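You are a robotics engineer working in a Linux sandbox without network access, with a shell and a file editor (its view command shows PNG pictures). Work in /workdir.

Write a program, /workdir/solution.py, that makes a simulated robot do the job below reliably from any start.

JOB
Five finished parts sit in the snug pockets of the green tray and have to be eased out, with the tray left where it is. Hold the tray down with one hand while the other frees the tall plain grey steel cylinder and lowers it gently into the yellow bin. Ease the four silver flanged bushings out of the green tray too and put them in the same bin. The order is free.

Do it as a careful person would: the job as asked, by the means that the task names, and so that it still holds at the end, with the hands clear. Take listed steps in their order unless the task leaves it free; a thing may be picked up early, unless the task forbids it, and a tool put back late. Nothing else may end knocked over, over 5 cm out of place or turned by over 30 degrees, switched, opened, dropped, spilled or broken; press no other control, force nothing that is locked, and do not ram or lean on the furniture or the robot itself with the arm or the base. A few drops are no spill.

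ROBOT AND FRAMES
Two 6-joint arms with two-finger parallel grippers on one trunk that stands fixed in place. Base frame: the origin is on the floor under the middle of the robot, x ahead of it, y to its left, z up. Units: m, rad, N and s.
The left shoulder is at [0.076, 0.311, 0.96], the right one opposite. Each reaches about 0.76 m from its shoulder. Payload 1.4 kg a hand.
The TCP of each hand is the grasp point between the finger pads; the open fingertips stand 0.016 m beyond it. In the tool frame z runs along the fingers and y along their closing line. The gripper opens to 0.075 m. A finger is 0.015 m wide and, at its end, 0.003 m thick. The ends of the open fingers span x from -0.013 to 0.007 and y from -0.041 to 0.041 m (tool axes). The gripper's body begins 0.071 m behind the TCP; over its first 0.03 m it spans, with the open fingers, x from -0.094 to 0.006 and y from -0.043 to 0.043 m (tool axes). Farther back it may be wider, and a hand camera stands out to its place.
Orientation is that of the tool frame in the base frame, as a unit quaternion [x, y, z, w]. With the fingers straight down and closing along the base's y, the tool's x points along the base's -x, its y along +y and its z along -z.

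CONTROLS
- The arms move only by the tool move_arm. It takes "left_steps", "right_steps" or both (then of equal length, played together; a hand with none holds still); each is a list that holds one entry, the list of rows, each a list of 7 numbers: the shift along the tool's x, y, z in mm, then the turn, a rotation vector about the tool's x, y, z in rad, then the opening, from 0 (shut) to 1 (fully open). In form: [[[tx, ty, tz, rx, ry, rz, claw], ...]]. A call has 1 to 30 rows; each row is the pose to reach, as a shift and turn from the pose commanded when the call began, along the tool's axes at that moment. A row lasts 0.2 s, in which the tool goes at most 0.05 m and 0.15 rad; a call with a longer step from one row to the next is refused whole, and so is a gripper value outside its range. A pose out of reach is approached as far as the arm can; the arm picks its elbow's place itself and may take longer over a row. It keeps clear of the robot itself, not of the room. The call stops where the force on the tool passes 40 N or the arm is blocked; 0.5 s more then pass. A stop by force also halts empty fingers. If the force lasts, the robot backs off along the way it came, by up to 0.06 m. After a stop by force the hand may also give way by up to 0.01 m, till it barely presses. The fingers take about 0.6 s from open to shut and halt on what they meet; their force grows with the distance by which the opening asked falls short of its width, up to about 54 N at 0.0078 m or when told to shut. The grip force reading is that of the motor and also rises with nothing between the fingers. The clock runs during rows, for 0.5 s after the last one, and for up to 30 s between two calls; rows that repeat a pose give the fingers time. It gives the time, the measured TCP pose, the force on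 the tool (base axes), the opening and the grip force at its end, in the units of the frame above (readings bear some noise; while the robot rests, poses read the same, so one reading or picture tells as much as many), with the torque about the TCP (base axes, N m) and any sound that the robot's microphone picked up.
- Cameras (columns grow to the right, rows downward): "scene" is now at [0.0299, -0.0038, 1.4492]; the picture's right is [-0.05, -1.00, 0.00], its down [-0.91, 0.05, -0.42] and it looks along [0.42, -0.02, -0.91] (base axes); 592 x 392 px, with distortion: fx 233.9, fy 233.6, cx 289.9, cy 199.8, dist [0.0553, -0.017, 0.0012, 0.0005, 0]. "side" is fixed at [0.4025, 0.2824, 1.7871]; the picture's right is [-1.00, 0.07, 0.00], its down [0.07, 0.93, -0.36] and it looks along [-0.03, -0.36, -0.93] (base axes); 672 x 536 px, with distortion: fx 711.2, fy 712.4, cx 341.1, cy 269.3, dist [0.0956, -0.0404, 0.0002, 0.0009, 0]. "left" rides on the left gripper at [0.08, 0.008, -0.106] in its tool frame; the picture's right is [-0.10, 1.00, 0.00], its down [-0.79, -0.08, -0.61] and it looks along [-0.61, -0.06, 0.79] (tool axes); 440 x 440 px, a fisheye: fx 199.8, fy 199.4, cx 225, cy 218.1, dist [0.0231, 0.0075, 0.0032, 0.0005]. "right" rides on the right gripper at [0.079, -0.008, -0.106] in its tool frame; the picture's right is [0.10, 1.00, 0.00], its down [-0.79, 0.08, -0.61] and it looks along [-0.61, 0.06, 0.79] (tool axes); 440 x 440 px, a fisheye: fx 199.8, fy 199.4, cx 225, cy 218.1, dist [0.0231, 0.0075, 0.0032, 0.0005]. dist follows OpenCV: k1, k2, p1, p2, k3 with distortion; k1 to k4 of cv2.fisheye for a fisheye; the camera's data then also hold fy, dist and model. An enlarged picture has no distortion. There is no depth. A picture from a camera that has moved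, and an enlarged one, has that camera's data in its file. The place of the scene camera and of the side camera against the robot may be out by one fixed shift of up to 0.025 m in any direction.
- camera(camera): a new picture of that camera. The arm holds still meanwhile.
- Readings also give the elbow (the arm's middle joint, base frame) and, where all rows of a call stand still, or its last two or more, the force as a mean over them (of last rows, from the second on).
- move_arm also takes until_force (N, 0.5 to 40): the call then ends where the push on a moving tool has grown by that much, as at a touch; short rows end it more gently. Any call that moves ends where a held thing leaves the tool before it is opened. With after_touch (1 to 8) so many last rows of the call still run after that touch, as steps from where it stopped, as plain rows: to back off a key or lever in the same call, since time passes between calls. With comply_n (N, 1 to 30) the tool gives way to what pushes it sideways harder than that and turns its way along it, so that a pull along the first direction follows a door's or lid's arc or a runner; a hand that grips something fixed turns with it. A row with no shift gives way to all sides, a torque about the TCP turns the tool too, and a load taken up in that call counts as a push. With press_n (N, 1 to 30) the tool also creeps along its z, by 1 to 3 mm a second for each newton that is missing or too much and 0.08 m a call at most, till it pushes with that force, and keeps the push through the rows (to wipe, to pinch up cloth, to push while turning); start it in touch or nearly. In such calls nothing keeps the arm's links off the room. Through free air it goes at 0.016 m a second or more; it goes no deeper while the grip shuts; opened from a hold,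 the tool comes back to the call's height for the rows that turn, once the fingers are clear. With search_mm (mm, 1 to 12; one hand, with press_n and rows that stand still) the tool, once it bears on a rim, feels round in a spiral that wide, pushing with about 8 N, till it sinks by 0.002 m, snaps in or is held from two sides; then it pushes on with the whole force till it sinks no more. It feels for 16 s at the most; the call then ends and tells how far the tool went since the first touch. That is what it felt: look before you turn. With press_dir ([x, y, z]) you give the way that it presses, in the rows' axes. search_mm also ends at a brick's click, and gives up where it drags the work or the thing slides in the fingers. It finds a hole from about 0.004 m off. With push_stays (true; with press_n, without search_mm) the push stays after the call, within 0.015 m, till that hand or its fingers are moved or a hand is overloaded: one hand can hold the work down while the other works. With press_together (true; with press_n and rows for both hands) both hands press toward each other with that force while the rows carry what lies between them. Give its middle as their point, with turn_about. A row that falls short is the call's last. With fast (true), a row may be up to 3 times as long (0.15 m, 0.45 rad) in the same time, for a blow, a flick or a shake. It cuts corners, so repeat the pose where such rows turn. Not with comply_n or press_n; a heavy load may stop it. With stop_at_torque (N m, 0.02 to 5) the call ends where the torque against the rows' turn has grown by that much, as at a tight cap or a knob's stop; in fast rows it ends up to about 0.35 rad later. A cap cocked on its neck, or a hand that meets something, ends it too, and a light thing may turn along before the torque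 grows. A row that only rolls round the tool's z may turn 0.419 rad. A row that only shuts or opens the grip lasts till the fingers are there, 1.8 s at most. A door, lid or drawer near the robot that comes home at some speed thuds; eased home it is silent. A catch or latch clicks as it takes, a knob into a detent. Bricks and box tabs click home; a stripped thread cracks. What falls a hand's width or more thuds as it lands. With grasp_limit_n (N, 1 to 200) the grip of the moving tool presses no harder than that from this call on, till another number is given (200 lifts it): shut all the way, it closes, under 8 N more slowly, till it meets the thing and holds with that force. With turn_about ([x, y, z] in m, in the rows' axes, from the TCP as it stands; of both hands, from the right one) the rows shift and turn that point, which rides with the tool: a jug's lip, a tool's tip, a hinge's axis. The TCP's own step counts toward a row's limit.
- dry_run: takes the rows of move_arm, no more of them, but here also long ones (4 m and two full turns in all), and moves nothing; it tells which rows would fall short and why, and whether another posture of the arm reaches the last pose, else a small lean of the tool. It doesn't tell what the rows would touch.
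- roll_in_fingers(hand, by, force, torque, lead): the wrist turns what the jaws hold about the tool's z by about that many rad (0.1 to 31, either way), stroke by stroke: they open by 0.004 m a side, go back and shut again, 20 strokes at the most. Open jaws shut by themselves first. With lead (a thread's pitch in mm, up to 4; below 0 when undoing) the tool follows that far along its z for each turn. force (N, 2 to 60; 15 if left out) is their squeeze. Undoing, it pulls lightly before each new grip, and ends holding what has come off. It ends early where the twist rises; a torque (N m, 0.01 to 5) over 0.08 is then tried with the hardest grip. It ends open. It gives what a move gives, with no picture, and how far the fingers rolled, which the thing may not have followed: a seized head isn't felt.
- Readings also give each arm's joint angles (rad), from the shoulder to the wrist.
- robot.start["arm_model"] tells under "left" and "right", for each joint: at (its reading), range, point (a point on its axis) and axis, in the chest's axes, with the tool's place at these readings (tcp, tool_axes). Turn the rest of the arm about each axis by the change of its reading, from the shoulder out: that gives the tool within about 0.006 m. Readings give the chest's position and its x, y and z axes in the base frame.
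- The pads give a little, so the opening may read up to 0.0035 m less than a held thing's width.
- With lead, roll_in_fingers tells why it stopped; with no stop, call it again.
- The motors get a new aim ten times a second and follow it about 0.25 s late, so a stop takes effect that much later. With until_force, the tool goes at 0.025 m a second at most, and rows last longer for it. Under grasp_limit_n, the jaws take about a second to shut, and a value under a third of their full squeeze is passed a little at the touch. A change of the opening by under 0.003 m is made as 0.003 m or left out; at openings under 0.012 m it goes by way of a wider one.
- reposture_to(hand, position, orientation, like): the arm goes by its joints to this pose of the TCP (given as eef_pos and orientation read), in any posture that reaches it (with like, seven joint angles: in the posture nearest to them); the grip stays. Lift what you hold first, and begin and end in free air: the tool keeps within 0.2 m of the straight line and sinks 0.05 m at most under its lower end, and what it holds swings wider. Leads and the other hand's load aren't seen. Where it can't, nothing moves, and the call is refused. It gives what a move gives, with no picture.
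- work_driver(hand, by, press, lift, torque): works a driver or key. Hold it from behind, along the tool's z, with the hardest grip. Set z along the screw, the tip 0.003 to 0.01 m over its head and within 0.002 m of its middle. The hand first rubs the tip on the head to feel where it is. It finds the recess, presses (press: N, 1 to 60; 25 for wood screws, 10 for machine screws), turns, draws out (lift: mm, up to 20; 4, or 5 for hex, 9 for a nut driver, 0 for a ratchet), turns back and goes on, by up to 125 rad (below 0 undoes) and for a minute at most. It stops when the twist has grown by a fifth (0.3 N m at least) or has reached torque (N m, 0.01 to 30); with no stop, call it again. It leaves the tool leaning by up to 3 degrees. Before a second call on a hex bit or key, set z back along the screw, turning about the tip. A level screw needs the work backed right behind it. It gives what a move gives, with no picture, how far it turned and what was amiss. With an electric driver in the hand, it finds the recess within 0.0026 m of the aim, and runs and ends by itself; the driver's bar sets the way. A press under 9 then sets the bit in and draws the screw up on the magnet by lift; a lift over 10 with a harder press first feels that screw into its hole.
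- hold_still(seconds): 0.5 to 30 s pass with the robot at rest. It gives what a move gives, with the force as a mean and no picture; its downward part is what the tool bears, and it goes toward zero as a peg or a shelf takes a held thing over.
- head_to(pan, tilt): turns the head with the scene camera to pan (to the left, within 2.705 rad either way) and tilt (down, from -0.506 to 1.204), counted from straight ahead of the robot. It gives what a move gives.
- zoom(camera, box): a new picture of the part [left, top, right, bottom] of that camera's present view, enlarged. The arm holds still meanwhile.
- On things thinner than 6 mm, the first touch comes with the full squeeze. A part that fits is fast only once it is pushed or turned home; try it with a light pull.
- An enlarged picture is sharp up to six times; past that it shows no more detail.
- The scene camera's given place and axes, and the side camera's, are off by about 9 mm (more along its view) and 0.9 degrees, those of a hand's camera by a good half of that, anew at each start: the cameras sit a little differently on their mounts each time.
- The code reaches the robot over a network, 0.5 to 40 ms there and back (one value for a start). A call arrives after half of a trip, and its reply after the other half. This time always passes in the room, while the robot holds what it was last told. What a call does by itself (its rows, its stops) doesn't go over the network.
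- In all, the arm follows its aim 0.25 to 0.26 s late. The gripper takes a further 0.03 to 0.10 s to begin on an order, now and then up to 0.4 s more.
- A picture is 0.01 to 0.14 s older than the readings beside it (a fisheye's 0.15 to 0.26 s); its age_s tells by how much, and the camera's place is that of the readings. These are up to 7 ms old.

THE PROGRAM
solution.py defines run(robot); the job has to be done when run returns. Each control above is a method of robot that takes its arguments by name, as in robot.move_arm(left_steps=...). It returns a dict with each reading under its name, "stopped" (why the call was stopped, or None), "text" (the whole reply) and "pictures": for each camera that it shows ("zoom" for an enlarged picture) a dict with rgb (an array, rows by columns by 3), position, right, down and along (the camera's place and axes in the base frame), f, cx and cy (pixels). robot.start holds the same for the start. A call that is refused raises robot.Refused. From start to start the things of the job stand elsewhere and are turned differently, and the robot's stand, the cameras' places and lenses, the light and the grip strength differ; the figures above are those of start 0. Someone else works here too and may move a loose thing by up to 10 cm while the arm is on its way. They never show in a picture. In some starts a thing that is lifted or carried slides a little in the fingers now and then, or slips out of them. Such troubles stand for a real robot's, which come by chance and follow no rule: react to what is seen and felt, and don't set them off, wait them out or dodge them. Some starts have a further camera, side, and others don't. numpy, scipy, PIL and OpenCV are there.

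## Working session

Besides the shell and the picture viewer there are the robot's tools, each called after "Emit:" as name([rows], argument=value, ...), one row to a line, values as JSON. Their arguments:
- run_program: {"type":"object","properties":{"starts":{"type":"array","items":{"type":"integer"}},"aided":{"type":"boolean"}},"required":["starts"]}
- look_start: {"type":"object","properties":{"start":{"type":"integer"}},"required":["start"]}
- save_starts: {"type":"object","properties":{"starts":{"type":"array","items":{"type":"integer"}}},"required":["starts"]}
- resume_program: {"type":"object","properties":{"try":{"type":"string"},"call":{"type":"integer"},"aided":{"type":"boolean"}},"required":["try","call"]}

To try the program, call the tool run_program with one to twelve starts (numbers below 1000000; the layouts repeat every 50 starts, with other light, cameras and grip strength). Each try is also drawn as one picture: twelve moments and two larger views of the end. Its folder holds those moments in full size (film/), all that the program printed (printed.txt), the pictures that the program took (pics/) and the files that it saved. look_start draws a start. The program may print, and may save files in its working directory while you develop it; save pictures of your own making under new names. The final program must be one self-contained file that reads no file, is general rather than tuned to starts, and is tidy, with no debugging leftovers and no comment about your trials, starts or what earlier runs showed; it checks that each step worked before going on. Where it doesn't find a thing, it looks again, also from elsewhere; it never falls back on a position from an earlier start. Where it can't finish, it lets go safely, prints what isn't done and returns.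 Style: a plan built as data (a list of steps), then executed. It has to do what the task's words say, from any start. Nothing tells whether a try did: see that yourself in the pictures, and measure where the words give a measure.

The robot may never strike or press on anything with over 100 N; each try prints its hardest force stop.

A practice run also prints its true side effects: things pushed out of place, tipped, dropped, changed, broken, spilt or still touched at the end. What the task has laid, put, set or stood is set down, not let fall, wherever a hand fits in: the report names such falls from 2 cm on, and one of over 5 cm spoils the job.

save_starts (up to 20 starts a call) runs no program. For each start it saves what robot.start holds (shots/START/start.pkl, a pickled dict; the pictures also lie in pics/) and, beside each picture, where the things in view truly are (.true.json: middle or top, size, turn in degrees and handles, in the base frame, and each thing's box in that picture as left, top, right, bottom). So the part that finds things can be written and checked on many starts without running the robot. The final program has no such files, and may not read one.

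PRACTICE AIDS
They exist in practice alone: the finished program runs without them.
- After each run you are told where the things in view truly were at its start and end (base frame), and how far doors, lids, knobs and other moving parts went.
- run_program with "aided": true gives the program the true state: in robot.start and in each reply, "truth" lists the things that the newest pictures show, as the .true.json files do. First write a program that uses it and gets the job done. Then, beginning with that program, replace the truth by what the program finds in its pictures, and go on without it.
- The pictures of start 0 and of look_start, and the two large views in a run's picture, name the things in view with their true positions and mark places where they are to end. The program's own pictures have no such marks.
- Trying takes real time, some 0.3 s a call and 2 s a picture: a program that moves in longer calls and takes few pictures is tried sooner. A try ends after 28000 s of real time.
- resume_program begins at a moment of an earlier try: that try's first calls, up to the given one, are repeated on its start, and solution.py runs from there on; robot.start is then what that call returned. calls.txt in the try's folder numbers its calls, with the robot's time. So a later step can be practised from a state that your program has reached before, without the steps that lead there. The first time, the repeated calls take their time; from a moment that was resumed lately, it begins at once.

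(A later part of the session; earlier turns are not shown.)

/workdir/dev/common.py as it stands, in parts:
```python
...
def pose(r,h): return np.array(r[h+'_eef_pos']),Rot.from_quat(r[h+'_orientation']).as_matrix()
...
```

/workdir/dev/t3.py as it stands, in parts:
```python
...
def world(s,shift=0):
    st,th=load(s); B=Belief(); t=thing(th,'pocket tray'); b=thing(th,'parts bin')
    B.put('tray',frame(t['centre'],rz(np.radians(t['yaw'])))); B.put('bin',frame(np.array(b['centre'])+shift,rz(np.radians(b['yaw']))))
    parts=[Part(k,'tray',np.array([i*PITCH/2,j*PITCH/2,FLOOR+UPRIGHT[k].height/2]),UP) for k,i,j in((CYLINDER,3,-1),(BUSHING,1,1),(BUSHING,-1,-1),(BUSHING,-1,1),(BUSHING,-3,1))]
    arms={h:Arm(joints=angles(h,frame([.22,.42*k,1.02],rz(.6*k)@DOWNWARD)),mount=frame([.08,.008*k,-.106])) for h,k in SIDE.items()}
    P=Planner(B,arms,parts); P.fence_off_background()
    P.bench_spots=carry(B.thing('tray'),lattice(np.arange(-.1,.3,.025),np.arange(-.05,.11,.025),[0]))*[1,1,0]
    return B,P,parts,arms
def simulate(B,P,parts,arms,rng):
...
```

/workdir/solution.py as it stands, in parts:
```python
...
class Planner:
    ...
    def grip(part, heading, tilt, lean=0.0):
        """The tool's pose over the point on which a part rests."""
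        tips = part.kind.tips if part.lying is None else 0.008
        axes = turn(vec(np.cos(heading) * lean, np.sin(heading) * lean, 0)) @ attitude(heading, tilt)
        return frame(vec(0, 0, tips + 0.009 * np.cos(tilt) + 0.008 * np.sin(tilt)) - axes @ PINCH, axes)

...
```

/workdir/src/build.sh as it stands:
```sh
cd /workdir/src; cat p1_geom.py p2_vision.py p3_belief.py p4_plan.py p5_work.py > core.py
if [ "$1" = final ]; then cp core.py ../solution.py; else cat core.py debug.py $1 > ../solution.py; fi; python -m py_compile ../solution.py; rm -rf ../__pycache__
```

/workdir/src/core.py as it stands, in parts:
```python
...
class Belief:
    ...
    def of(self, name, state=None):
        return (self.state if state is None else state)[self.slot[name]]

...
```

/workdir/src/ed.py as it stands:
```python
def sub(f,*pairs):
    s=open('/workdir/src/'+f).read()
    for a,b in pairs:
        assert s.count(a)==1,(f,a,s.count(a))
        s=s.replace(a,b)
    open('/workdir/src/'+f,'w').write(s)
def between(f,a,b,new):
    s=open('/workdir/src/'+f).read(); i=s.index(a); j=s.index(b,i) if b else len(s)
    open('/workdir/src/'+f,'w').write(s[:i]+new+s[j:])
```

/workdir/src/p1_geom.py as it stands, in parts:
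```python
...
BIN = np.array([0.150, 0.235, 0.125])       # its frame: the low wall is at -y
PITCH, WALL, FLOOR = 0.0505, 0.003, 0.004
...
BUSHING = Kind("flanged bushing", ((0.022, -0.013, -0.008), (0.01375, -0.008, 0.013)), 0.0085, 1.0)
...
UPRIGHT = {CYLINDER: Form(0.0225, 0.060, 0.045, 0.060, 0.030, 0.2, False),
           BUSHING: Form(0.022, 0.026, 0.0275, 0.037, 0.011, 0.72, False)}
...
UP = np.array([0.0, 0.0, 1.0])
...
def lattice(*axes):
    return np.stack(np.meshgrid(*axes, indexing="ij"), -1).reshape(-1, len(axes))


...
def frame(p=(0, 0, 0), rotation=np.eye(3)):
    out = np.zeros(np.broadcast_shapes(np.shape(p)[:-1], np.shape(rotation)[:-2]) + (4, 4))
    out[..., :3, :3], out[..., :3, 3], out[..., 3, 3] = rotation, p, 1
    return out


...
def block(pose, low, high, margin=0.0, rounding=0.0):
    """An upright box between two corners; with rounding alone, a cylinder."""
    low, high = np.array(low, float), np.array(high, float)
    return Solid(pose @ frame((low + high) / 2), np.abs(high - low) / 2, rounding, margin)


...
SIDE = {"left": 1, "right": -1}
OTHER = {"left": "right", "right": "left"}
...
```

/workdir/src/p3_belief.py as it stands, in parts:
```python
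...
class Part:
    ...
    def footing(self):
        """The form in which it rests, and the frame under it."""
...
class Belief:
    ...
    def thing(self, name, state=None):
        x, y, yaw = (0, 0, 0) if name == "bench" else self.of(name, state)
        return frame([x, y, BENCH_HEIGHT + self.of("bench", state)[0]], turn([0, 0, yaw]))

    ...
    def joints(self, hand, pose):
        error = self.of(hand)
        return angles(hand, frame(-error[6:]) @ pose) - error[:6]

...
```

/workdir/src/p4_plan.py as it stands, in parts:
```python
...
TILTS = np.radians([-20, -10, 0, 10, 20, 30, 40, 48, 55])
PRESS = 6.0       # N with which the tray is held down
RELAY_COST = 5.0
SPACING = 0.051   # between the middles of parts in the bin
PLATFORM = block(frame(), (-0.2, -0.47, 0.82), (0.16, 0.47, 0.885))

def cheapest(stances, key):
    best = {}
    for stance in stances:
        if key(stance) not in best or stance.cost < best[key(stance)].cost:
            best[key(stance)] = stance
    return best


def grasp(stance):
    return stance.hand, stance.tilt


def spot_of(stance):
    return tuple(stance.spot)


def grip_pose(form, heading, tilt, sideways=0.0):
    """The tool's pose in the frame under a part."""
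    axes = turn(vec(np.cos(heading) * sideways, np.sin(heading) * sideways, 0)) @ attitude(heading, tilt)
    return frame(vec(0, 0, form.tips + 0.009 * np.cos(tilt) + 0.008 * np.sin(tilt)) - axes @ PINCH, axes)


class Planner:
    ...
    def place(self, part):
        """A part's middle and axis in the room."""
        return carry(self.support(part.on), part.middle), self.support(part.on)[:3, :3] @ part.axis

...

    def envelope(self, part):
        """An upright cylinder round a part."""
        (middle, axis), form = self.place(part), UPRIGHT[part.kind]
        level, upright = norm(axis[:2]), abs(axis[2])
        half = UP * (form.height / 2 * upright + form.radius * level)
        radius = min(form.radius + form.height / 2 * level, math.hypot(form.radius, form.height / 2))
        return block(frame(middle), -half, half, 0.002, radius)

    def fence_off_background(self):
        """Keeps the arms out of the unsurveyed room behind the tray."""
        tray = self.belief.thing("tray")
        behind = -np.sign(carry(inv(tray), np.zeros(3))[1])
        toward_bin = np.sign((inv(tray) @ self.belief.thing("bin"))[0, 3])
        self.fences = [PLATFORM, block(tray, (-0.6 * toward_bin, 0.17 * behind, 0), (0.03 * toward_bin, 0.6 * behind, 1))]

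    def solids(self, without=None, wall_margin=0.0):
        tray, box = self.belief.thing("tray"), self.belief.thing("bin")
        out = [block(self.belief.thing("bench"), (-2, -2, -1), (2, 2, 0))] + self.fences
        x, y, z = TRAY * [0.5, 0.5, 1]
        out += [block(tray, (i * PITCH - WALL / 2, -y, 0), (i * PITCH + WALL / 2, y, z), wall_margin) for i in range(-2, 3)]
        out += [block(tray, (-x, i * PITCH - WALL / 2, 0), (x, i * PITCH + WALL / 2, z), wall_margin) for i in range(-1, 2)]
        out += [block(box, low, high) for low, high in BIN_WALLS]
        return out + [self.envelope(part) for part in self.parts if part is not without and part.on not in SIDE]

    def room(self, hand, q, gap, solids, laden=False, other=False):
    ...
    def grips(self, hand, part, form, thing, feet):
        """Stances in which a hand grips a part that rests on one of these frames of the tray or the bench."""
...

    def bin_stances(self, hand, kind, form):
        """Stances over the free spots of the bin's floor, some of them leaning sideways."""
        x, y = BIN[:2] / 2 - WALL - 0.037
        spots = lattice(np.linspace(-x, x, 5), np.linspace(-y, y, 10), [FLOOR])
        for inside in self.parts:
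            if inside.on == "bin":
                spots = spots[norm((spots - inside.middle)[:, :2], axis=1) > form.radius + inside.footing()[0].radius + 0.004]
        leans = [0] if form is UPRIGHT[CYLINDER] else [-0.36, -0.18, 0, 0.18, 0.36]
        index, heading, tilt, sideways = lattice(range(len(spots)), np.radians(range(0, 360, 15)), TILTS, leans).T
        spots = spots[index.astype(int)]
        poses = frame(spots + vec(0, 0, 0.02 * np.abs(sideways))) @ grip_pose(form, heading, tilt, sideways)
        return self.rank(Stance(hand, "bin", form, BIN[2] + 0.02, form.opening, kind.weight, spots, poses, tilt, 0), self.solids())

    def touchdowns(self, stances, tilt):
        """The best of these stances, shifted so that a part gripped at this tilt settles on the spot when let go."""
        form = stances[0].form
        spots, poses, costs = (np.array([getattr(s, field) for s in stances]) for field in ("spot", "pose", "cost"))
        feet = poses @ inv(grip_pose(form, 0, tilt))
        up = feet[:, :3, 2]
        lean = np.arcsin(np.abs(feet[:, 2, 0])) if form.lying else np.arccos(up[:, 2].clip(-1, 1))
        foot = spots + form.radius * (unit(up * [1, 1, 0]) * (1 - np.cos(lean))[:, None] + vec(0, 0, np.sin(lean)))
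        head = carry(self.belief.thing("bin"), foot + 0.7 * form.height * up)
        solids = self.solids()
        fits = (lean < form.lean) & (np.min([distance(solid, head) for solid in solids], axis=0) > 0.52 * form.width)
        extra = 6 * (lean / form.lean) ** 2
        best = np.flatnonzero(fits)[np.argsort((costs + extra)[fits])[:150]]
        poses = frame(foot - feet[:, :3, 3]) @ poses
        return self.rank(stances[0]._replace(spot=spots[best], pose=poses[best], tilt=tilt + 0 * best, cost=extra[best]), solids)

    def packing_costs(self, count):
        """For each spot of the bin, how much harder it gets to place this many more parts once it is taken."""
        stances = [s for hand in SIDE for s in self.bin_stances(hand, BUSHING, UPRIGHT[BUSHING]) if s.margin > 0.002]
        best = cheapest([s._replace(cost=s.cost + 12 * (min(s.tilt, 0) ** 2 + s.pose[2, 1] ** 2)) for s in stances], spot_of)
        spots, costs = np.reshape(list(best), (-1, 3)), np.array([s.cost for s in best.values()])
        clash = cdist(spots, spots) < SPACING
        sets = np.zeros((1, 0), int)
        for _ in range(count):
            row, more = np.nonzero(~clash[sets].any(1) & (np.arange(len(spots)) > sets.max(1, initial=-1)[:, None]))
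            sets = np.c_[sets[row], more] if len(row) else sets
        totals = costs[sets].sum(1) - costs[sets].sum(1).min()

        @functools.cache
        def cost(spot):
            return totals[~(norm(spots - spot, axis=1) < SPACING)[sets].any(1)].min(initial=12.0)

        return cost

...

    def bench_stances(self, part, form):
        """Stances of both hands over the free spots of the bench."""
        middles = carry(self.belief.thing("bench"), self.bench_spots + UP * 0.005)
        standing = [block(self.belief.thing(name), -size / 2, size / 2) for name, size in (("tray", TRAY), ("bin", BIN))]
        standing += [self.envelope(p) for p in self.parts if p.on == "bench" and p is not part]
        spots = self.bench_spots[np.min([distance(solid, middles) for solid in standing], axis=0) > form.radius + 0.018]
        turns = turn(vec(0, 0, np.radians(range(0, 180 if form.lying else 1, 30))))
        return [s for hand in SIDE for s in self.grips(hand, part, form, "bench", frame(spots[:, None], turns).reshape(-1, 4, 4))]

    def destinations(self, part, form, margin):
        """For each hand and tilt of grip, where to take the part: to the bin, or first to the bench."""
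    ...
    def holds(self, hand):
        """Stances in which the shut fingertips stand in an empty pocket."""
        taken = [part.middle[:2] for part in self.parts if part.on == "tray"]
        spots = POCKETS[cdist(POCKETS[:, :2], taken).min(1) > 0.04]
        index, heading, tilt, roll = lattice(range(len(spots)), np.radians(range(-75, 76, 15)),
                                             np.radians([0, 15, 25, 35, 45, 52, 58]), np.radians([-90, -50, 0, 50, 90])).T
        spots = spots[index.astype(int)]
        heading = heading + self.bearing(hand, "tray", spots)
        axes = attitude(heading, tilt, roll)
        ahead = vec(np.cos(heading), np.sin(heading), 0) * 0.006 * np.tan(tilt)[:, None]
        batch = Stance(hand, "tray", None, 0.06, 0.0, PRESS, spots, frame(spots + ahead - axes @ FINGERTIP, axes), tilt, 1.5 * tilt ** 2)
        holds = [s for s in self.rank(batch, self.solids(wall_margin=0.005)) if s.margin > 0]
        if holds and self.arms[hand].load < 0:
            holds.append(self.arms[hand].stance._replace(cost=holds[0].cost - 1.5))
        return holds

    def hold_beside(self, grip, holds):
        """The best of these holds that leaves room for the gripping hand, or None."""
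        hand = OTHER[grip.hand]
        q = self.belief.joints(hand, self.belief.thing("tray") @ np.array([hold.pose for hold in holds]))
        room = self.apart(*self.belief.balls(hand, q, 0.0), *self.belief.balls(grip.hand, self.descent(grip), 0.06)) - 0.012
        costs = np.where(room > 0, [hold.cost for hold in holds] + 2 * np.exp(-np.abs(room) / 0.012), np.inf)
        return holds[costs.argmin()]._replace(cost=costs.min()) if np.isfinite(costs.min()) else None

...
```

View /workdir/start0/pics/000_side.png

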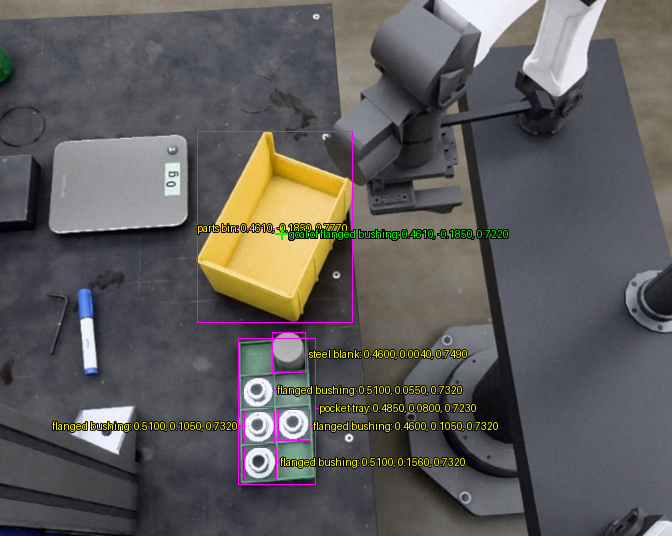

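```bash
cd /workdir/dev; cat common.py v.py; ls ../runs | tail -5; ls ../runs/019* | head -30; cat > t8.py <<'E'
from t3 import *
for s in eval(sys.argv[1]):
    B,P,parts,arms=world(s)
    print(s,'bin',B.of('bin').round(3),'tray',B.of('tray').round(3))
    for h in SIDE:
        st=P.bin_stances(h,BUSHING,UPRIGHT[BUSHING])
        best=cheapest([x for x in st if x.margin>0],spot_of)
        xs=sorted({round(k[0],4) for k in best}); 
        x, y = BIN[:2] / 2 - WALL - 0.037
        for X in np.linspace(-x,x,5):
            print(h[0],' '.join(next((f"{v.cost:4.1f}/{np.degrees(v.tilt):3.0f}/{np.degrees(v.pose[2,1]):3.0f}" for k,v in best.items() if abs(k[0]-X)<1e-4 and abs(k[1]-Y)<1e-4),'     .      ') for Y in np.linspace(-y,y,10)))
E
python t8.py "[6,16]"
```

```text
import pickle, json, glob, os, numpy as np, cv2
from PIL import Image
def load(s):
    st=pickle.load(open(f'/workdir/shots/{s}/start.pkl','rb'))
    th={}
    for f in glob.glob(f'/workdir/shots/{s}/pics/*.true.json'):
        for t in json.load(open(f))['things']:
            th[(t['name'],tuple(t.get('centre',t.get('top',[]))))]=t
    return st,list(th.values())
def save(name,img):
    Image.fromarray(np.clip(img,0,255).astype(np.uint8)).save('/workdir/view/'+name+'.png')
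def grid(imgs,cols):
    h=max(i.shape[0] for i in imgs);w=max(i.shape[1] for i in imgs)
    rows=(len(imgs)+cols-1)//cols
    out=np.zeros((rows*h,cols*w,3),np.uint8)
    for k,i in enumerate(imgs):
        if i.ndim==2: i=np.dstack([i]*3)
        r,c=divmod(k,cols); out[r*h:r*h+i.shape[0],c*w:c*w+i.shape[1]]=np.clip(i,0,255)
    return out
def label(img,t):
    img=np.ascontiguousarray(img).copy(); cv2.putText(img,str(t),(4,18),0,0.6,(255,0,255),2); return img
from scipy.spatial.transform import Rotation as Rot
def camR(c): return np.array([c['right'],c['down'],c['along']]).T
def proj(c,P):
    X=(np.atleast_2d(P)-c['position'])@camR(c)
    x,y=X[:,0]/X[:,2],X[:,1]/X[:,2]
    if c.get('model')=='fisheye':
        r=np.hypot(X[:,0],X[:,1]);th=np.arctan2(r,X[:,2]);k=c['dist'];t2=th*th
        s=th*(1+t2*(k[0]+t2*(k[1]+t2*(k[2]+t2*k[3]))))/np.maximum(r,1e-9);x,y=X[:,0]*s,X[:,1]*s
    elif c.get('model')=='radial':
        k1,k2,p1,p2,k3=c['dist'];r2=x*x+y*y;g=1+r2*(k1+r2*(k2+r2*k3))
        x,y=x*g+2*p1*x*y+p2*(r2+2*x*x),y*g+p1*(r2+2*y*y)+2*p2*x*y
    return np.c_[c['f']*x+c['cx'],c.get('fy',c['f'])*y+c['cy']]
def pose(r,h): return np.array(r[h+'_eef_pos']),Rot.from_quat(r[h+'_orientation']).as_matrix()
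def rz(a): return Rot.from_rotvec([0,0,a]).as_matrix()
def shots_of(run):
    st,log=pickle.load(open(f'/workdir/runs/{run}/log.pkl','rb'))
    last=dict(st);out=[]
    for n,t,k,r in log:
        last.update(r)
        if n in('zoom','camera'): out.append((k['camera'],n,list(r['pictures'].values())[0],dict(last)))
    return st,out
def thing(th,name):
    return [t for t in th if t['name']==name and (name!='pocket tray' or t['size'][1]>0.1)][0]
def poly(im,c,P,col,S=1,closed=False):
    P=np.array(P,float)
    if closed: P=np.vstack([P,P[:1]])
    Q=np.vstack([np.linspace(a,b,10) for a,b in zip(P[:-1],P[1:])])
    cv2.polylines(im,[np.int32(((proj(c,Q)+0.5)*S-0.5)*16)],False,col,1,cv2.LINE_AA,4)
# usage: v.py RUN filter-expression [cols] : overlays of observe() calls
from common import *
import sys,time
exec(open('../src/core.py').read())
np.set_printoptions(precision=1,suppress=True,linewidth=200)
def draw(pic,name,CT,S=1):
    im=cv2.resize(pic.data['rgb'],None,fx=S,fy=S,interpolation=cv2.INTER_CUBIC)
    e=LOOKS[name].edges(pic,CT,3)[0]; u=pic.pixels(carry(CT,e.points)); m=((u-e.targets)*e.normals).sum(1); v=pic.shows(carry(CT,e.points))
    for a,w,mm,vv in zip(u.clip(-999,9999),e.weights,m,v): cv2.circle(im,tuple(int(x) for x in ((a+.5)*S-.5)*16),18,(0,0,255) if not vv else (0,255,255) if w>.3 and abs(mm)<.9 else (255,0,0),-1,cv2.LINE_AA,4)
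    return im
def runlog(run):
    d=glob.glob(f'/workdir/runs/{run}')[0]
    return pickle.load(open(d+'/log.pkl','rb'))[1],pickle.load(open(d+'/seen.pkl','rb'))
def pic_of(calls,n,screens=None):
    c,_,k,r=calls[n-1]; p=Picture(k['camera'],list(r['pictures'].values())[0])
    if screens is not None: p.screens=screens
    return p
if __name__=='__main__':
    calls,seen=runlog(sys.argv[1]); ims=[]
    for e in seen:
        p=pic_of(calls,e['call'],e['screens'])
        if eval(sys.argv[2],dict(e,cam=p.camera)):
            try: im=draw(p,e['name'],e['after'])
            except Exception: im=p.data['rgb']
            ims.append(label(im,f"{e['call']} {p.camera} {e['ok']}"))
    save('a',grid(ims[:12],int(sys.argv[3]) if len(sys.argv)>3 else 4))
def draw_part(pic,cam,kind,m,a,im=None,col=(255,0,255)):
    im=pic.data['rgb'].copy() if im is None else im
    px,w=part_template(pic,kind,carry(inv(cam),np.array([m])),np.array([a])@cam[:3,:3])
    for u,ww in zip(px[0].clip(-999,9999),w[0]):
        if abs(ww[:2]).sum()>0: cv2.circle(im,tuple(int(x) for x in u*16),10,col,-1,cv2.LINE_AA,4)
    return im
019_start21
019_start23
019_start26
019_start4
019_start6
../runs/019_start10:
calls.txt
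dbg.txt
film
film.png
log.pkl
pics
printed.txt
seen.pkl
solution.py

../runs/019_start11:
calls.txt
dbg.txt
film
film.png
log.pkl
pics
printed.txt
seen.pkl
solution.py

../runs/019_start12:
calls.txt
dbg.txt
film
film.png
log.pkl
pics
printed.txt
6 bin [ 0.497 -0.228  2.688] tray [ 0.57   0.07  -1.571]
l      .            .            .            .            .            .            .            .            .            .      
l      .            .            .            .            .            .            .            .            .            .      
l      .            .            .            .            .            .            .            .            .            .      
l      .            .            .            .            .            .            .            .            .            .      
l      .            .            .            .            .            .            .            .            .            .      
r  0.5/ 48/-20  0.5/ 40/-20  0.6/ 30/-20  1.0/ 10/-20  0.8/  0/-20  0.7/-10/-20  0.7/-10/-20  0.8/-20/-20  0.7/-10/-20  0.8/  0/-20
r  0.4/ 48/-10  0.5/ 30/-10  0.7/ 20/-10  0.7/ 10/-10  0.8/  0/-10  0.7/-10/-20  0.5/-10/-20  0.6/-10/-20  0.6/  0/-10  0.5/-10/-20
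r  0.5/ 48/  0  0.5/ 30/  0  0.7/ 20/  0  0.8/ 10/  0  1.1/  0/  0  0.9/  0/-10  0.8/-10/-10  0.9/-10/-10  0.9/  0/  0  0.8/-10/-10
r  0.6/ 48/ 10  0.7/ 30/ 10  1.0/ 20/ 10  1.1/ 20/ 10  1.1/ 20/ 10  1.1/ 20/-10  1.1/ 20/-10  1.1/ 20/-10  1.3/  0/  0  1.4/  0/ 10
r  0.8/ 10/ 20  0.6/ 10/ 10  0.5/ 10/ 10  0.5/ 10/ 10  0.5/ 10/ 10  0.5/ 10/ 10  0.6/ 10/  0  0.6/ 10/-10  0.9/ 10/-20  1.3/ 10/-20
16 bin [ 0.553 -0.052  1.518] tray [ 0.52   0.214 -1.571]
l  0.8/ 55/-20  0.8/ 48/-20  1.3/ 55/-10  2.7/ 48/-20      .            .            .            .            .            .      
l  0.6/ 55/-10  0.8/ 48/-10      .            .            .            .            .            .            .            .      
l  1.0/ 55/  0  1.2/ 48/  0      .            .            .            .            .            .        3.1/ 20/-10      .      
l  1.5/ 55/  0  2.0/ 55/ 10      .            .            .        1.8/ 20/ 20      .        4.0/ 20/ 10      .            .      
l      .        2.6/ 55/ 20      .            .            .            .        2.2/ 10/ 20      .            .            .      
r  0.9/ 55/-10  1.3/ 48/-10  1.1/ 10/-20  0.7/ 10/-20  0.7/ 10/-20  0.7/ 10/-20  0.9/ 10/-10  2.1/ 10/-10  3.3/ 20/-20      .      
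r  0.5/ 55/-10  0.9/ 48/-10  1.4/ 20/-20  1.3/ 20/-20  1.3/ 20/-20  1.3/ 20/-10  1.4/ 20/-10  3.1/ 20/-10  1.9/ 20/-10  2.2/ 10/  0
r  0.4/ 48/  0  0.7/ 48/  0  2.3/ 30/ 10      .            .            .            .            .        2.1/ 10/ 10  1.7/ 10/  0
r  0.3/ 48/ 10  0.4/ 48/ 10  1.2/ 30/ 20      .            .            .            .        2.5/ 10/ 10  1.8/ 10/ 10  1.4/  0/ 20
r  0.5/ 48/ 20  0.5/ 40/ 20  1.3/ 55/ 10  2.7/ 48/ 20  2.9/ 10/ 20  2.7/ 10/ 20  3.1/ 10/ 20  2.4/ 10/ 20  1.4/  0/ 20  1.7/  0/ 20
```

```bash
cd /workdir/dev; cat > t8.py <<'E'
from t3 import *
def table(P,h):
    st=P.bin_stances(h,BUSHING,UPRIGHT[BUSHING])
    best=cheapest([x for x in st if x.margin>0],spot_of)
    x, y = BIN[:2] / 2 - WALL - 0.037
    for X in np.linspace(-x,x,5):
        print(h[0],' '.join(next((f"{v.cost:4.1f}/{np.degrees(v.tilt):3.0f}/{np.degrees(v.pose[2,1]):3.0f}" for k,v in best.items() if abs(k[0]-X)<1e-4 and abs(k[1]-Y)<1e-4),'     .      ') for Y in np.linspace(-y,y,10)))
for s in eval(sys.argv[1]):
    W=B,P,parts,arms=world(s)
    print(s,simulate(*W,np.random.default_rng(s)))
    print([(p.on,(p.middle*1000).round()) for p in parts])
    table(P,'right')
E
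python t8.py "[6,16]"
```

```text
6 C:h15R30/0(1) | =R48/0(3) | h25R40/22(4) | h45R55/12(16) | FAIL[('f', 'tray', [(67, 0, 236), (3, 0, 596)])]
[('bin', array([ 2., 29., 34.])), ('bin', array([-18., -75.,  17.])), ('bin', array([-16., -23.,  17.])), ('bin', array([ 36., -43.,  17.])), ('tray', array([-76.,  25.,  17.]))]
r      .            .            .            .            .            .            .            .            .            .      
r      .            .            .            .            .            .            .            .            .            .      
r      .            .            .            .            .            .            .            .            .            .      
r      .            .            .            .            .            .            .            .            .            .      
r      .            .            .            .            .            .            .            .            .            .      
16 C:h25R40/0(2) | =R55/32(5) | h35L48/10(14) | FAIL[('f', 'tray', [(148, 0, 45), (0, 5, 809)]), ('f', 'tray', [(147, 0, 45), (0, 5, 809)])]
[('bin', array([-1., 27., 34.])), ('bin', array([ 37., -22.,  17.])), ('bin', array([-16., -61.,  17.])), ('tray', array([-25.,  25.,  17.])), ('tray', array([-76.,  25.,  17.]))]
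r      .            .            .            .            .            .            .            .            .            .      
r      .            .            .            .            .            .            .            .            .            .      
r      .            .            .            .            .            .            .            .            .        2.7/ 10/ 10
r      .            .            .            .            .            .            .            .            .            .      
r  2.9/ 48/ 20      .            .            .            .            .            .            .            .            .      
```

```bash
cd /workdir/src; cat > /tmp/e.py <<'E'
from ed import *
between('p4_plan.py','    def envelope(self','    def fence_off','''    def envelopes(self, part, margin=0.0):
        """Upright cylinders round the drums of a part."""
        middle, axis = self.place(part)
        level, upright = norm(axis[:2]), abs(axis[2])
        for radius, low, high in part.kind.drums:
            length = (high - low) / 2
            half = UP * (length * upright + radius * level)
            yield block(frame(middle + axis * (low + length)), -half, half, margin + 0.003,
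                        min(radius + length * level, math.hypot(radius, length)))

''')
sub('p4_plan.py',
('''        return out + [self.envelope(part) for part in self.parts if part is not without and part.on not in SIDE]
''','''        resting = [part for part in self.parts if part is not without and part.on not in SIDE]
        return out + [solid for part in resting for solid in self.envelopes(part, margin)]
'''),
('def solids(self, without=None, wall_margin=0.0)','def solids(self, without=None, margin=0.0)'),
('y, z), wall_margin) for i in range(-2, 3)','y, z), margin) for i in range(-2, 3)'),
(', z), wall_margin) for i in range(-1, 2)',', z), margin) for i in range(-1, 2)'),
('self.solids(wall_margin=0.005)','self.solids(margin=0.005)'),
('''        standing += [self.envelope(p) for p in self.parts if p.on == "bench" and p is not part]
''','''        standing += [solid for p in self.parts if p.on == "bench" and p is not part for solid in self.envelopes(p)]
'''),
('''RELAY_COST = 5.0
SPACING = 0.051   # between the middles of parts in the bin
''','''RELAY_COST, NO_ROOM = 5.0, 12.0
BIN_SPOTS = lattice(np.arange(-2, 3) * 0.0205, np.arange(-5, 6) * 0.0165, [FLOOR])
'''),
('''def grip_pose(form''','''def crowding(apart, form, neighbour):
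    """Cost of two parts resting so far apart; only the flanges of bushings may overlap."""
    overlap = form.radius + neighbour.radius + 0.005 - apart
    return np.where(overlap > 0.0085 * (form is neighbour is UPRIGHT[BUSHING]), NO_ROOM, 300 * overlap.clip(0))


@functools.cache
def packings(count):
    """The sets of spots on which so many bushings fit into the bin, and the crowding of each set."""
    pairs = crowding(cdist(BIN_SPOTS, BIN_SPOTS), UPRIGHT[BUSHING], UPRIGHT[BUSHING])
    sets, costs = np.zeros((1, 0), int), np.zeros(1)
    for _ in range(count):
        costs = costs[:, None] + pairs[sets].sum(1)
        row, more = np.nonzero((costs < NO_ROOM) & (np.arange(len(pairs)) > sets.max(1, initial=-1)[:, None]))
        sets, costs = np.c_[sets[row], more], costs[row, more]
    return sets, costs


def grip_pose(form'''),
)
between('p4_plan.py','    def bin_stances','        leans = ','''    def bin_crowding(self, form):
        return sum((crowding(norm((BIN_SPOTS - part.middle)[:, :2], axis=1), form, part.footing()[0])
                    for part in self.parts if part.on == "bin"), np.zeros(len(BIN_SPOTS)))

    def bin_stances(self, hand, kind, form):
        """Stances over the free spots of the bin's floor, some of them leaning sideways."""
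        spots = BIN_SPOTS[self.bin_crowding(form) < NO_ROOM]
''')
between('p4_plan.py','    def packing_costs','    def bench_stances','''    def packing_costs(self, form, count):
        """For each spot of the bin, how crowded it is and how hard it gets to place so many bushings after a part there."""
        later = UPRIGHT[BUSHING]
        columns = [block(self.belief.thing("bin"), spot, spot + UP * form.height, 0.005, form.width / 2) for spot in BIN_SPOTS]
        costs = np.full((len(BIN_SPOTS),) * 2, NO_ROOM)
        for hand in SIDE:
            stances = [s for s in self.bin_stances(hand, BUSHING, later) if s.margin > 0.002]
            if stances:
                spots, poses, tilts, own = fields(stances, "spot", "pose", "tilt", "cost")
                room = self.room(hand, self.belief.joints(hand, self.belief.thing("bin") @ poses), later.opening, columns)
                own = own + 6 * (tilts - 0.5).clip(max=0) ** 2 + 12 * poses[:, 2, 1] ** 2
                np.minimum.at(costs, cdist(spots, BIN_SPOTS).argmin(1), own[:, None] + NO_ROOM * (room < 0))
        costs += self.bin_crowding(later)[:, None] + crowding(cdist(BIN_SPOTS, BIN_SPOTS), form, later)
        sets, among = packings(count)
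        totals = np.array([(column[sets].sum(1) + among).min() for column in costs.clip(max=NO_ROOM).T])
        return dict(zip(map(tuple, BIN_SPOTS), totals - totals.min() + self.bin_crowding(form)))

    def bin_goals(self, part, form):
        """Stances in the bin for each hand and tilt of grip."""
        def packed(stances):
            return [s._replace(cost=s.cost + packing[spot_of(s)]) for s in stances]

        packing = self.packing_costs(form, sum(p is not part and p.on != "bin" for p in self.parts))
        goals = []
        for hand in SIDE:
            stances = packed(self.bin_stances(hand, part.kind, form))
            goals += [goal for tilt in TILTS if stances for goal in packed(self.touchdowns(stances, tilt))]
        return goals

''')
sub('p4_plan.py',
('''        spots, poses, costs = (np.array([getattr(s, field) for s in stances]) for field in ("spot", "pose", "cost"))
''','''        spots, poses, costs = fields(stances, "spot", "pose", "cost")
'''),
('''def grasp(stance)''','''def fields(stances, *names):
    return [np.array([getattr(stance, name) for stance in stances]) for name in names]


def grasp(stance)'''))
E
PYTHONPATH=. python /tmp/e.py; cat p1_geom.py p2_vision.py p3_belief.py p4_plan.py > core.py; cd ../dev; export OMP_NUM_THREADS=1 OPENBLAS_NUM_THREADS=1; (python t3.py "[6]" & python t3.py "[16]"; wait)
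```

```text
16 C:h25R48/0(6) | =R55/35(7) | h35L10/21(4) | FAIL[('f', 'tray', [(151, 7, 45), (0, 94, 824)]), ('f', 'tray', [(151, 7, 45), (0, 94, 824)])] 13s
6 C:h15R30/0(3) | =R48/22(5) | h25R40/30(4) | h45R48/13(3) | h25L55R48/21(3) 13s
```

```bash
cd /workdir/dev; cat > t8.py <<'E'
from t3 import *
def table(P,h):
    st=P.bin_stances(h,BUSHING,UPRIGHT[BUSHING])
    best=cheapest([x for x in st if x.margin>0],spot_of)
    for row in BIN_SPOTS.reshape(5,-1,3):
        print(h[0],' '.join(f"{v.cost:4.1f}/{np.degrees(v.tilt):3.0f}/{np.degrees(v.pose[2,1]):3.0f}" if v else '     .      ' for v in [best.get(tuple(r)) for r in row]))
for s in eval(sys.argv[1]):
    W=B,P,parts,arms=world(s)
    print(s,simulate(*W,np.random.default_rng(s)))
    print([(p.on,(p.middle*1000).round()) for p in parts])
    table(P,'right')
    p=[p for p in parts if p.on!='bin'][0]; f=p.footing()[0]
    sh=lambda d:[(k[0][0],round(np.degrees(k[1])),v.thing,(v.spot*1000).round().tolist(),round(v.cost,1),round(v.margin*1000,1)) for k,v in d.items()]
    print('bin',sh(cheapest(P.bin_goals(p,f),grasp)))
    print('bench',sh(cheapest(P.bench_stances(p,f),grasp)))
    print('dest',sh(P.destinations(p,f,0)))
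    for h in SIDE:
        g=P.grips(h,p,f,'tray',p.footing()[1][None]); print('grips',sh(cheapest(g,grasp))); H=P.holds(OTHER[h]); print(sorted({round(np.degrees(x.tilt)) for x in g if P.hold_beside(x,H)}))
E
python t8.py "[16]"
```

```text
16 C:h25R48/0(6) | =R55/35(7) | h35L10/21(4) | FAIL[('f', 'tray', [(151, 7, 45), (0, 94, 824)]), ('f', 'tray', [(151, 7, 45), (0, 94, 824)])]
[('bin', array([ -1., -81.,  34.])), ('bin', array([ 2., 70., 17.])), ('bin', array([42., 16., 17.])), ('tray', array([-25.,  25.,  17.])), ('tray', array([-76.,  25.,  17.]))]
r      .            .            .        1.4/ 10/-20  1.1/ 10/-20  0.9/  0/-20  1.1/  0/-20  1.7/  0/-10  2.7/ 10/  0      .            .      
r      .            .            .        1.8/ 20/-20  1.3/ 10/-20  1.3/ 20/-10  1.4/ 20/-10  2.6/ 20/-10      .            .            .      
r      .            .            .            .            .            .            .            .            .            .            .      
r      .            .            .        2.2/ 30/ 20      .            .            .            .            .            .            .      
r      .            .            .        1.8/ 48/ 20      .            .            .            .            .            .            .      
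bin [('l', 40, 'bin', [0.0, -16.0, 4.0], np.float64(5.2), np.float64(-1.2)), ('r', -20, 'bin', [-41.0, -33.0, 4.0], np.float64(3.8), np.float64(5.1)), ('r', -10, 'bin', [-41.0, 33.0, 4.0], np.float64(2.8), np.float64(8.8)), ('r', 0, 'bin', [-41.0, 33.0, 4.0], np.float64(2.8), np.float64(6.4)), ('r', 10, 'bin', [-41.0, -33.0, 4.0], np.float64(2.8), np.float64(1.2)), ('r', 20, 'bin', [-41.0, -33.0, 4.0], np.float64(2.7), np.float64(5.8)), ('r', 30, 'bin', [20.0, -33.0, 4.0], np.float64(3.0), np.float64(0.8)), ('r', 40, 'bin', [0.0, -16.0, 4.0], np.float64(3.7), np.float64(-0.4)), ('r', 48, 'bin', [-20.0, 0.0, 4.0], np.float64(6.7), np.float64(0.6)), ('r', 55, 'bin', [-20.0, 0.0, 4.0], np.float64(9.1), np.float64(-0.7))]
bench [('l', 30, 'bench', [620.0, 189.0, 0.0], np.float64(0.7), np.float64(12.1)), ('l', 40, 'bench', [620.0, 289.0, 0.0], np.float64(0.9), np.float64(12.2)), ('l', 48, 'bench', [620.0, 314.0, 0.0], np.float64(1.4), np.float64(12.2)), ('l', -20, 'bench', [545.0, 64.0, 0.0], np.float64(1.9), np.float64(8.1)), ('l', 55, 'bench', [620.0, 264.0, 0.0], np.float64(2.3), np.float64(4.8)), ('l', -10, 'bench', [545.0, 64.0, 0.0], np.float64(2.8), np.float64(5.6)), ('r', 55, 'bench', [620.0, 114.0, 0.0], np.float64(3.2), np.float64(-1.4))]
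dest [('r', -20, 'bin', [-41.0, -33.0, 4.0], np.float64(3.8), np.float64(5.1)), ('r', -10, 'bin', [-41.0, 33.0, 4.0], np.float64(2.8), np.float64(8.8)), ('r', 0, 'bin', [-41.0, 33.0, 4.0], np.float64(2.8), np.float64(6.4)), ('r', 10, 'bin', [-41.0, -33.0, 4.0], np.float64(2.8), np.float64(1.2)), ('r', 20, 'bin', [-41.0, -33.0, 4.0], np.float64(2.7), np.float64(5.8)), ('r', 30, 'bin', [20.0, -33.0, 4.0], np.float64(3.0), np.float64(0.8)), ('r', 40, 'bin', [-20.0, -33.0, 4.0], np.float64(4.6), np.float64(0.8)), ('r', 48, 'bin', [-20.0, 0.0, 4.0], np.float64(6.7), np.float64(0.6))]
grips [('l', 20, 'tray', [-25.0, 25.0, 4.0], np.float64(1.8), np.float64(5.2)), ('l', 10, 'tray', [-25.0, 25.0, 4.0], np.float64(2.0), np.float64(2.8)), ('l', 30, 'tray', [-25.0, 25.0, 4.0], np.float64(2.0), np.float64(6.1)), ('l', 0, 'tray', [-25.0, 25.0, 4.0], np.float64(2.2), np.float64(1.5)), ('l', 40, 'tray', [-25.0, 25.0, 4.0], np.float64(2.3), np.float64(7.0)), ('l', -10, 'tray', [-25.0, 25.0, 4.0], np.float64(2.5), np.float64(0.9)), ('l', 48, 'tray', [-25.0, 25.0, 4.0], np.float64(2.8), np.float64(6.3)), ('l', -20, 'tray', [-25.0, 25.0, 4.0], np.float64(3.2), np.float64(0.6)), ('l', 55, 'tray', [-25.0, 25.0, 4.0], np.float64(3.5), np.float64(4.0))]
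[-20, -10, 0, 10, 20, 30, 40, 48, 55]
grips []
[]
```

```bash
cd /workdir/src; cat > /tmp/e.py <<'E'
from ed import *
between('p4_plan.py','    def packing_costs','    def bin_goals','''    def awkwardness(self, hand, part, tilts):
        """How ill these tilts suit the grips that a hand has on a part."""
        form, foot = part.footing()
        options = {grip.tilt for grip in self.grips(hand, part, form, part.on, foot[None]) if grip.margin > 0}
        return (12 * (tilts[:, None] - list(options)) ** 2).min(1, initial=RELAY_COST + 2)

    def packing_costs(self, form, waiting):
        """For each spot of the bin, how crowded it is and how much a part there hinders those that wait."""
        later = UPRIGHT[BUSHING]
        columns = [block(self.belief.thing("bin"), spot, spot + UP * form.height, 0.005, form.width / 2) for spot in BIN_SPOTS]
        costs = np.full((len(BIN_SPOTS),) * 2, NO_ROOM)
        for hand in SIDE:
            stances = [s for s in self.bin_stances(hand, BUSHING, later) if s.margin > 0.002]
            if stances and waiting:
                spots, poses, tilts, own = fields(stances, "spot", "pose", "tilt", "cost")
                room = self.room(hand, self.belief.joints(hand, self.belief.thing("bin") @ poses), later.opening, columns)
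                own = own + 12 * poses[:, 2, 1] ** 2 + np.mean([self.awkwardness(hand, part, tilts) for part in waiting], 0)
                np.minimum.at(costs, cdist(spots, BIN_SPOTS).argmin(1), own[:, None] + NO_ROOM * (room < 0))
        costs += self.bin_crowding(later)[:, None] + crowding(cdist(BIN_SPOTS, BIN_SPOTS), form, later)
        sets, among = packings(len(waiting))
        totals = np.array([(column[sets].sum(1) + among).min() for column in costs.clip(max=NO_ROOM).T])
        return dict(zip(map(tuple, BIN_SPOTS), totals - totals.min() + self.bin_crowding(form)))

''')
sub('p4_plan.py',('sum(p is not part and p.on != "bin" for p in self.parts))','[p for p in self.parts if p is not part and p.on != "bin"])'))
E
PYTHONPATH=. python /tmp/e.py; cat p1_geom.py p2_vision.py p3_belief.py p4_plan.py > core.py; cd ../dev; bash par.sh t3.py
```

```text
0 C:h25R10/0(3) | =R30/14(2) | =R48/7(3) | =R48/21(3) | h15L30R40/14(2) 21s
1 C:h25R10/0(1) | =R20/10(1) | =R48/21(4) | =R48/21(5) | h25L20R0/0(1) 33s
2 C:h25R-9/0(1) | =R55/10(2) | h25R40/14(3) | =R48/18(3) | h25L30R0/0(1) 28s
3 C:h15R20/0(2) | =R40/14(3) | h25R40/23(3) | =R48/12(3) | h15L30R20/14(2) 20s
4 C:h25R40/0(3) | h15R55/25(3) | h35L40/18(7) | =L40/21(6) | =L40/8(7) 12s
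5 C:h15R20/0(4) | =R40/14(2) | h25R40/14(2) | =R48/21(3) | h25L10R0/10(2) 24s
6 C:h15R30/0(4) | =R48/22(6) | h25R40/22(5) | h45R48/21(6) | h25L55R48/27(5) 14s
7 C:h25R10/0(3) | =R30/14(2) | =R48/7(2) | =R48/21(2) | h25L20R0/10(2) 27s
8 C:h25R0/0(1) | =R55/10(3) | h25R40/20(3) | =R48/10(4) | h25L10R20/10(2) 31s
9 C:h15R20/0(4) | =R40/14(2) | h25R40/14(2) | =R48/21(3) | h25L40R0/10(2) 15s
10 FAIL[('s', 'tray', [(138, 12, 0), (9, 220, 162)]), ('f', 'tray', [(42, 73, 0), (0, 1555, 162)]), ('f', 'tray', [(133, 73, 0), (0, 1555, 162)]), ('f', 'tray', [(71, 73, 0), (0, 1555, 162)]), ('f', 'tray', [(74, 73, 0), (0, 1555, 162)])] 34s
11 C:h25R-9/0(1) | =R55/10(2) | h35R48/12(3) | =R48/18(4) | h25L30R-9/0(1) 31s
12 C:h15R48/0(5) | h45L10/0(1) | =L0/10(2) | =L20/10(2) | =L20/10(2) 15s
13 C:h25R55/0(3) | =R55/7(1) | h35L10R20/10(1) | h35L48/7(3) | =L48/21(5) 19s
14 C:h25R48/0(4) | h25R40/14(2) | =R48/13(3) | =R55/10(3) | h25L20R20/10(1) 20s
15 C:h25R-19/0(2) | h35R30/10(2) | =R48/7(2) | =R48/13(3) | h15L30R20/10(1) 19s
16 C:h25R40/0(13) | =R55/7(7) | h25R55/32(9) | h35L40/22(13) | FAIL[('f', 'tray', [(151, 0, 45), (0, 0, 961)])] 8s
17 C:h25R0/0(2) | =R55/10(2) | h25R40/22(2) | =R48/12(2) | h15L40R0/0(2) 24s
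18 C:h25R30/0(4) | =R48/21(6) | h25R48/27(5) | h45R55/27(4) | h25L48/12(4) 16s
19 C:h35R55/0(2) | =R40/10(2) | =R55/10(3) | h45R48/8(3) | FAIL[('f', 'tray', [(61, 0, 164), (6, 173, 509)])] 12s
20 C:h25R-9/0(3) | h35R30/20(2) | =R48/7(3) | =R48/13(2) | h25L20R30/10(2) 24s
21 C:h15R48/0(4) | =R40/10(1) | =R55/10(2) | h52L30/21(3) | =L40/10(2) 16s
22 C:h15R30/0(4) | =R48/22(5) | h25R48/21(5) | h45R55/12(3) | h25L30R20/10(1) 13s
23 h25R55/0(1) | FAIL[('s', 'tray', [(67, 143, 0), (0, 145, 315)]), ('f', 'tray', [(79, 948, 0), (0, 949, 315)]), ('f', 'tray', [(130, 948, 0), (0, 949, 315)]), ('f', 'tray', [(141, 948, 0), (0, 949, 315)])] 45s
24 C:h25R0/0(1) | h35R20/10(1) | =R48/8(3) | =R40/14(2) | h15L30R10/10(1) 27s
25 C:h15R0/0(2) | =R30/20(2) | h15L40/10(2) | =L30/23(4) | =L40/21(6) 24s
26 C:h35R-19/0(5) | =R40/14(2) | =R48/18(3) | =R55/10(3) | h25L40R48/13(2) 17s
27 C:h25R40/0(2) | h15R55/0(4) | h25R55/18(3) | h35L30R20/10(1) | h35L20R30/10(1) 17s
28 C:h25R0/0(3) | =R48/12(2) | h35R48/10(2) | =R40/14(2) | h15L30R30/10(1) 29s
29 C:h15R0/0(1) | =R40/14(2) | h15L30/10(1) | h25L10/14(3) | =L30/23(4) 23s
30 C:h25R48/0(3) | =R55/10(2) | h35L30/10(2) | =L40/8(2) | =L48/12(3) 20s
31 C:h25R0/0(3) | h35R20/10(1) | =R48/7(3) | =R40/10(2) | h25L20R30/10(2) 30s
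32 C:h25R-9/0(1) | h35R20/10(1) | =R48/12(2) | =R48/13(3) | h15L30R0/10(1) 28s
33 C:h25R55/0(2) | =R30/10(1) | =R48/22(2) | =R55/7(2) | h25L20/10(1) 24s
34 FAIL[('s', 'tray', [(144, 203, 0), (8, 35, 24)]), ('f', 'tray', [(81, 1355, 0), (0, 250, 24)]), ('f', 'tray', [(28, 1355, 0), (0, 250, 24)]), ('f', 'tray', [(70, 1355, 0), (0, 250, 24)]), ('f', 'tray', [(61, 1355, 0), (0, 250, 24)])] 43s
35 C:h25R0/0(2) | h35R30/10(2) | =R48/12(3) | =R48/18(2) | h15L30R0/10(2) 24s
36 C:h25R0/0(1) | h35R20/10(1) | =R48/13(3) | =R40/14(3) | h15L30R0/10(1) 27s
37 C:h25R-9/0(1) | h35R30/10(2) | =R48/12(3) | =R48/21(3) | h15L30R0/10(1) 24s
38 C:h25R55/0(2) | h15R55/0(2) | h25R55/10(2) | h35L48/7(5) | =L40/18(4) 17s
39 C:h25R-9/0(2) | h35R30/10(1) | h25L40/10(2) | =L30/21(2) | =L30/14(2) 27s
40 C:h25R30/0(3) | =R48/13(4) | h25L10/10(3) | =L10/21(3) | =L30/10(1) 23s
41 C:h15R20/0(4) | =R40/14(3) | h25R40/14(2) | =R48/21(3) | h25L40R-9/0(3) 21s
42 C:h25R-19/0(2) | h35R30/10(1) | =R48/7(3) | =R48/13(3) | h25L48R10/10(2) 18s
43 C:h25R48/0(4) | h25R40/20(2) | =R55/10(3) | h45R48/7(2) | h25L30R20/10(1) 19s
44 C:h15R55/0(6) | h45L10/10(2) | =L10/0(2) | =L10/10(3) | =L20/23(3) 14s
45 C:h25R-19/0(2) | =R55/10(2) | h25L40/10(2) | =L40/8(2) | =L30/21(2) 29s
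46 C:h25R55/0(2) | h25R40/14(2) | =R48/8(2) | h45R48/0(3) | h25L40R10/10(2) 19s
48 C:h25R48/0(2) | h25R40/10(2) | =R48/22(2) | =R55/7(2) | h25L20R10/0(1) 24s
```

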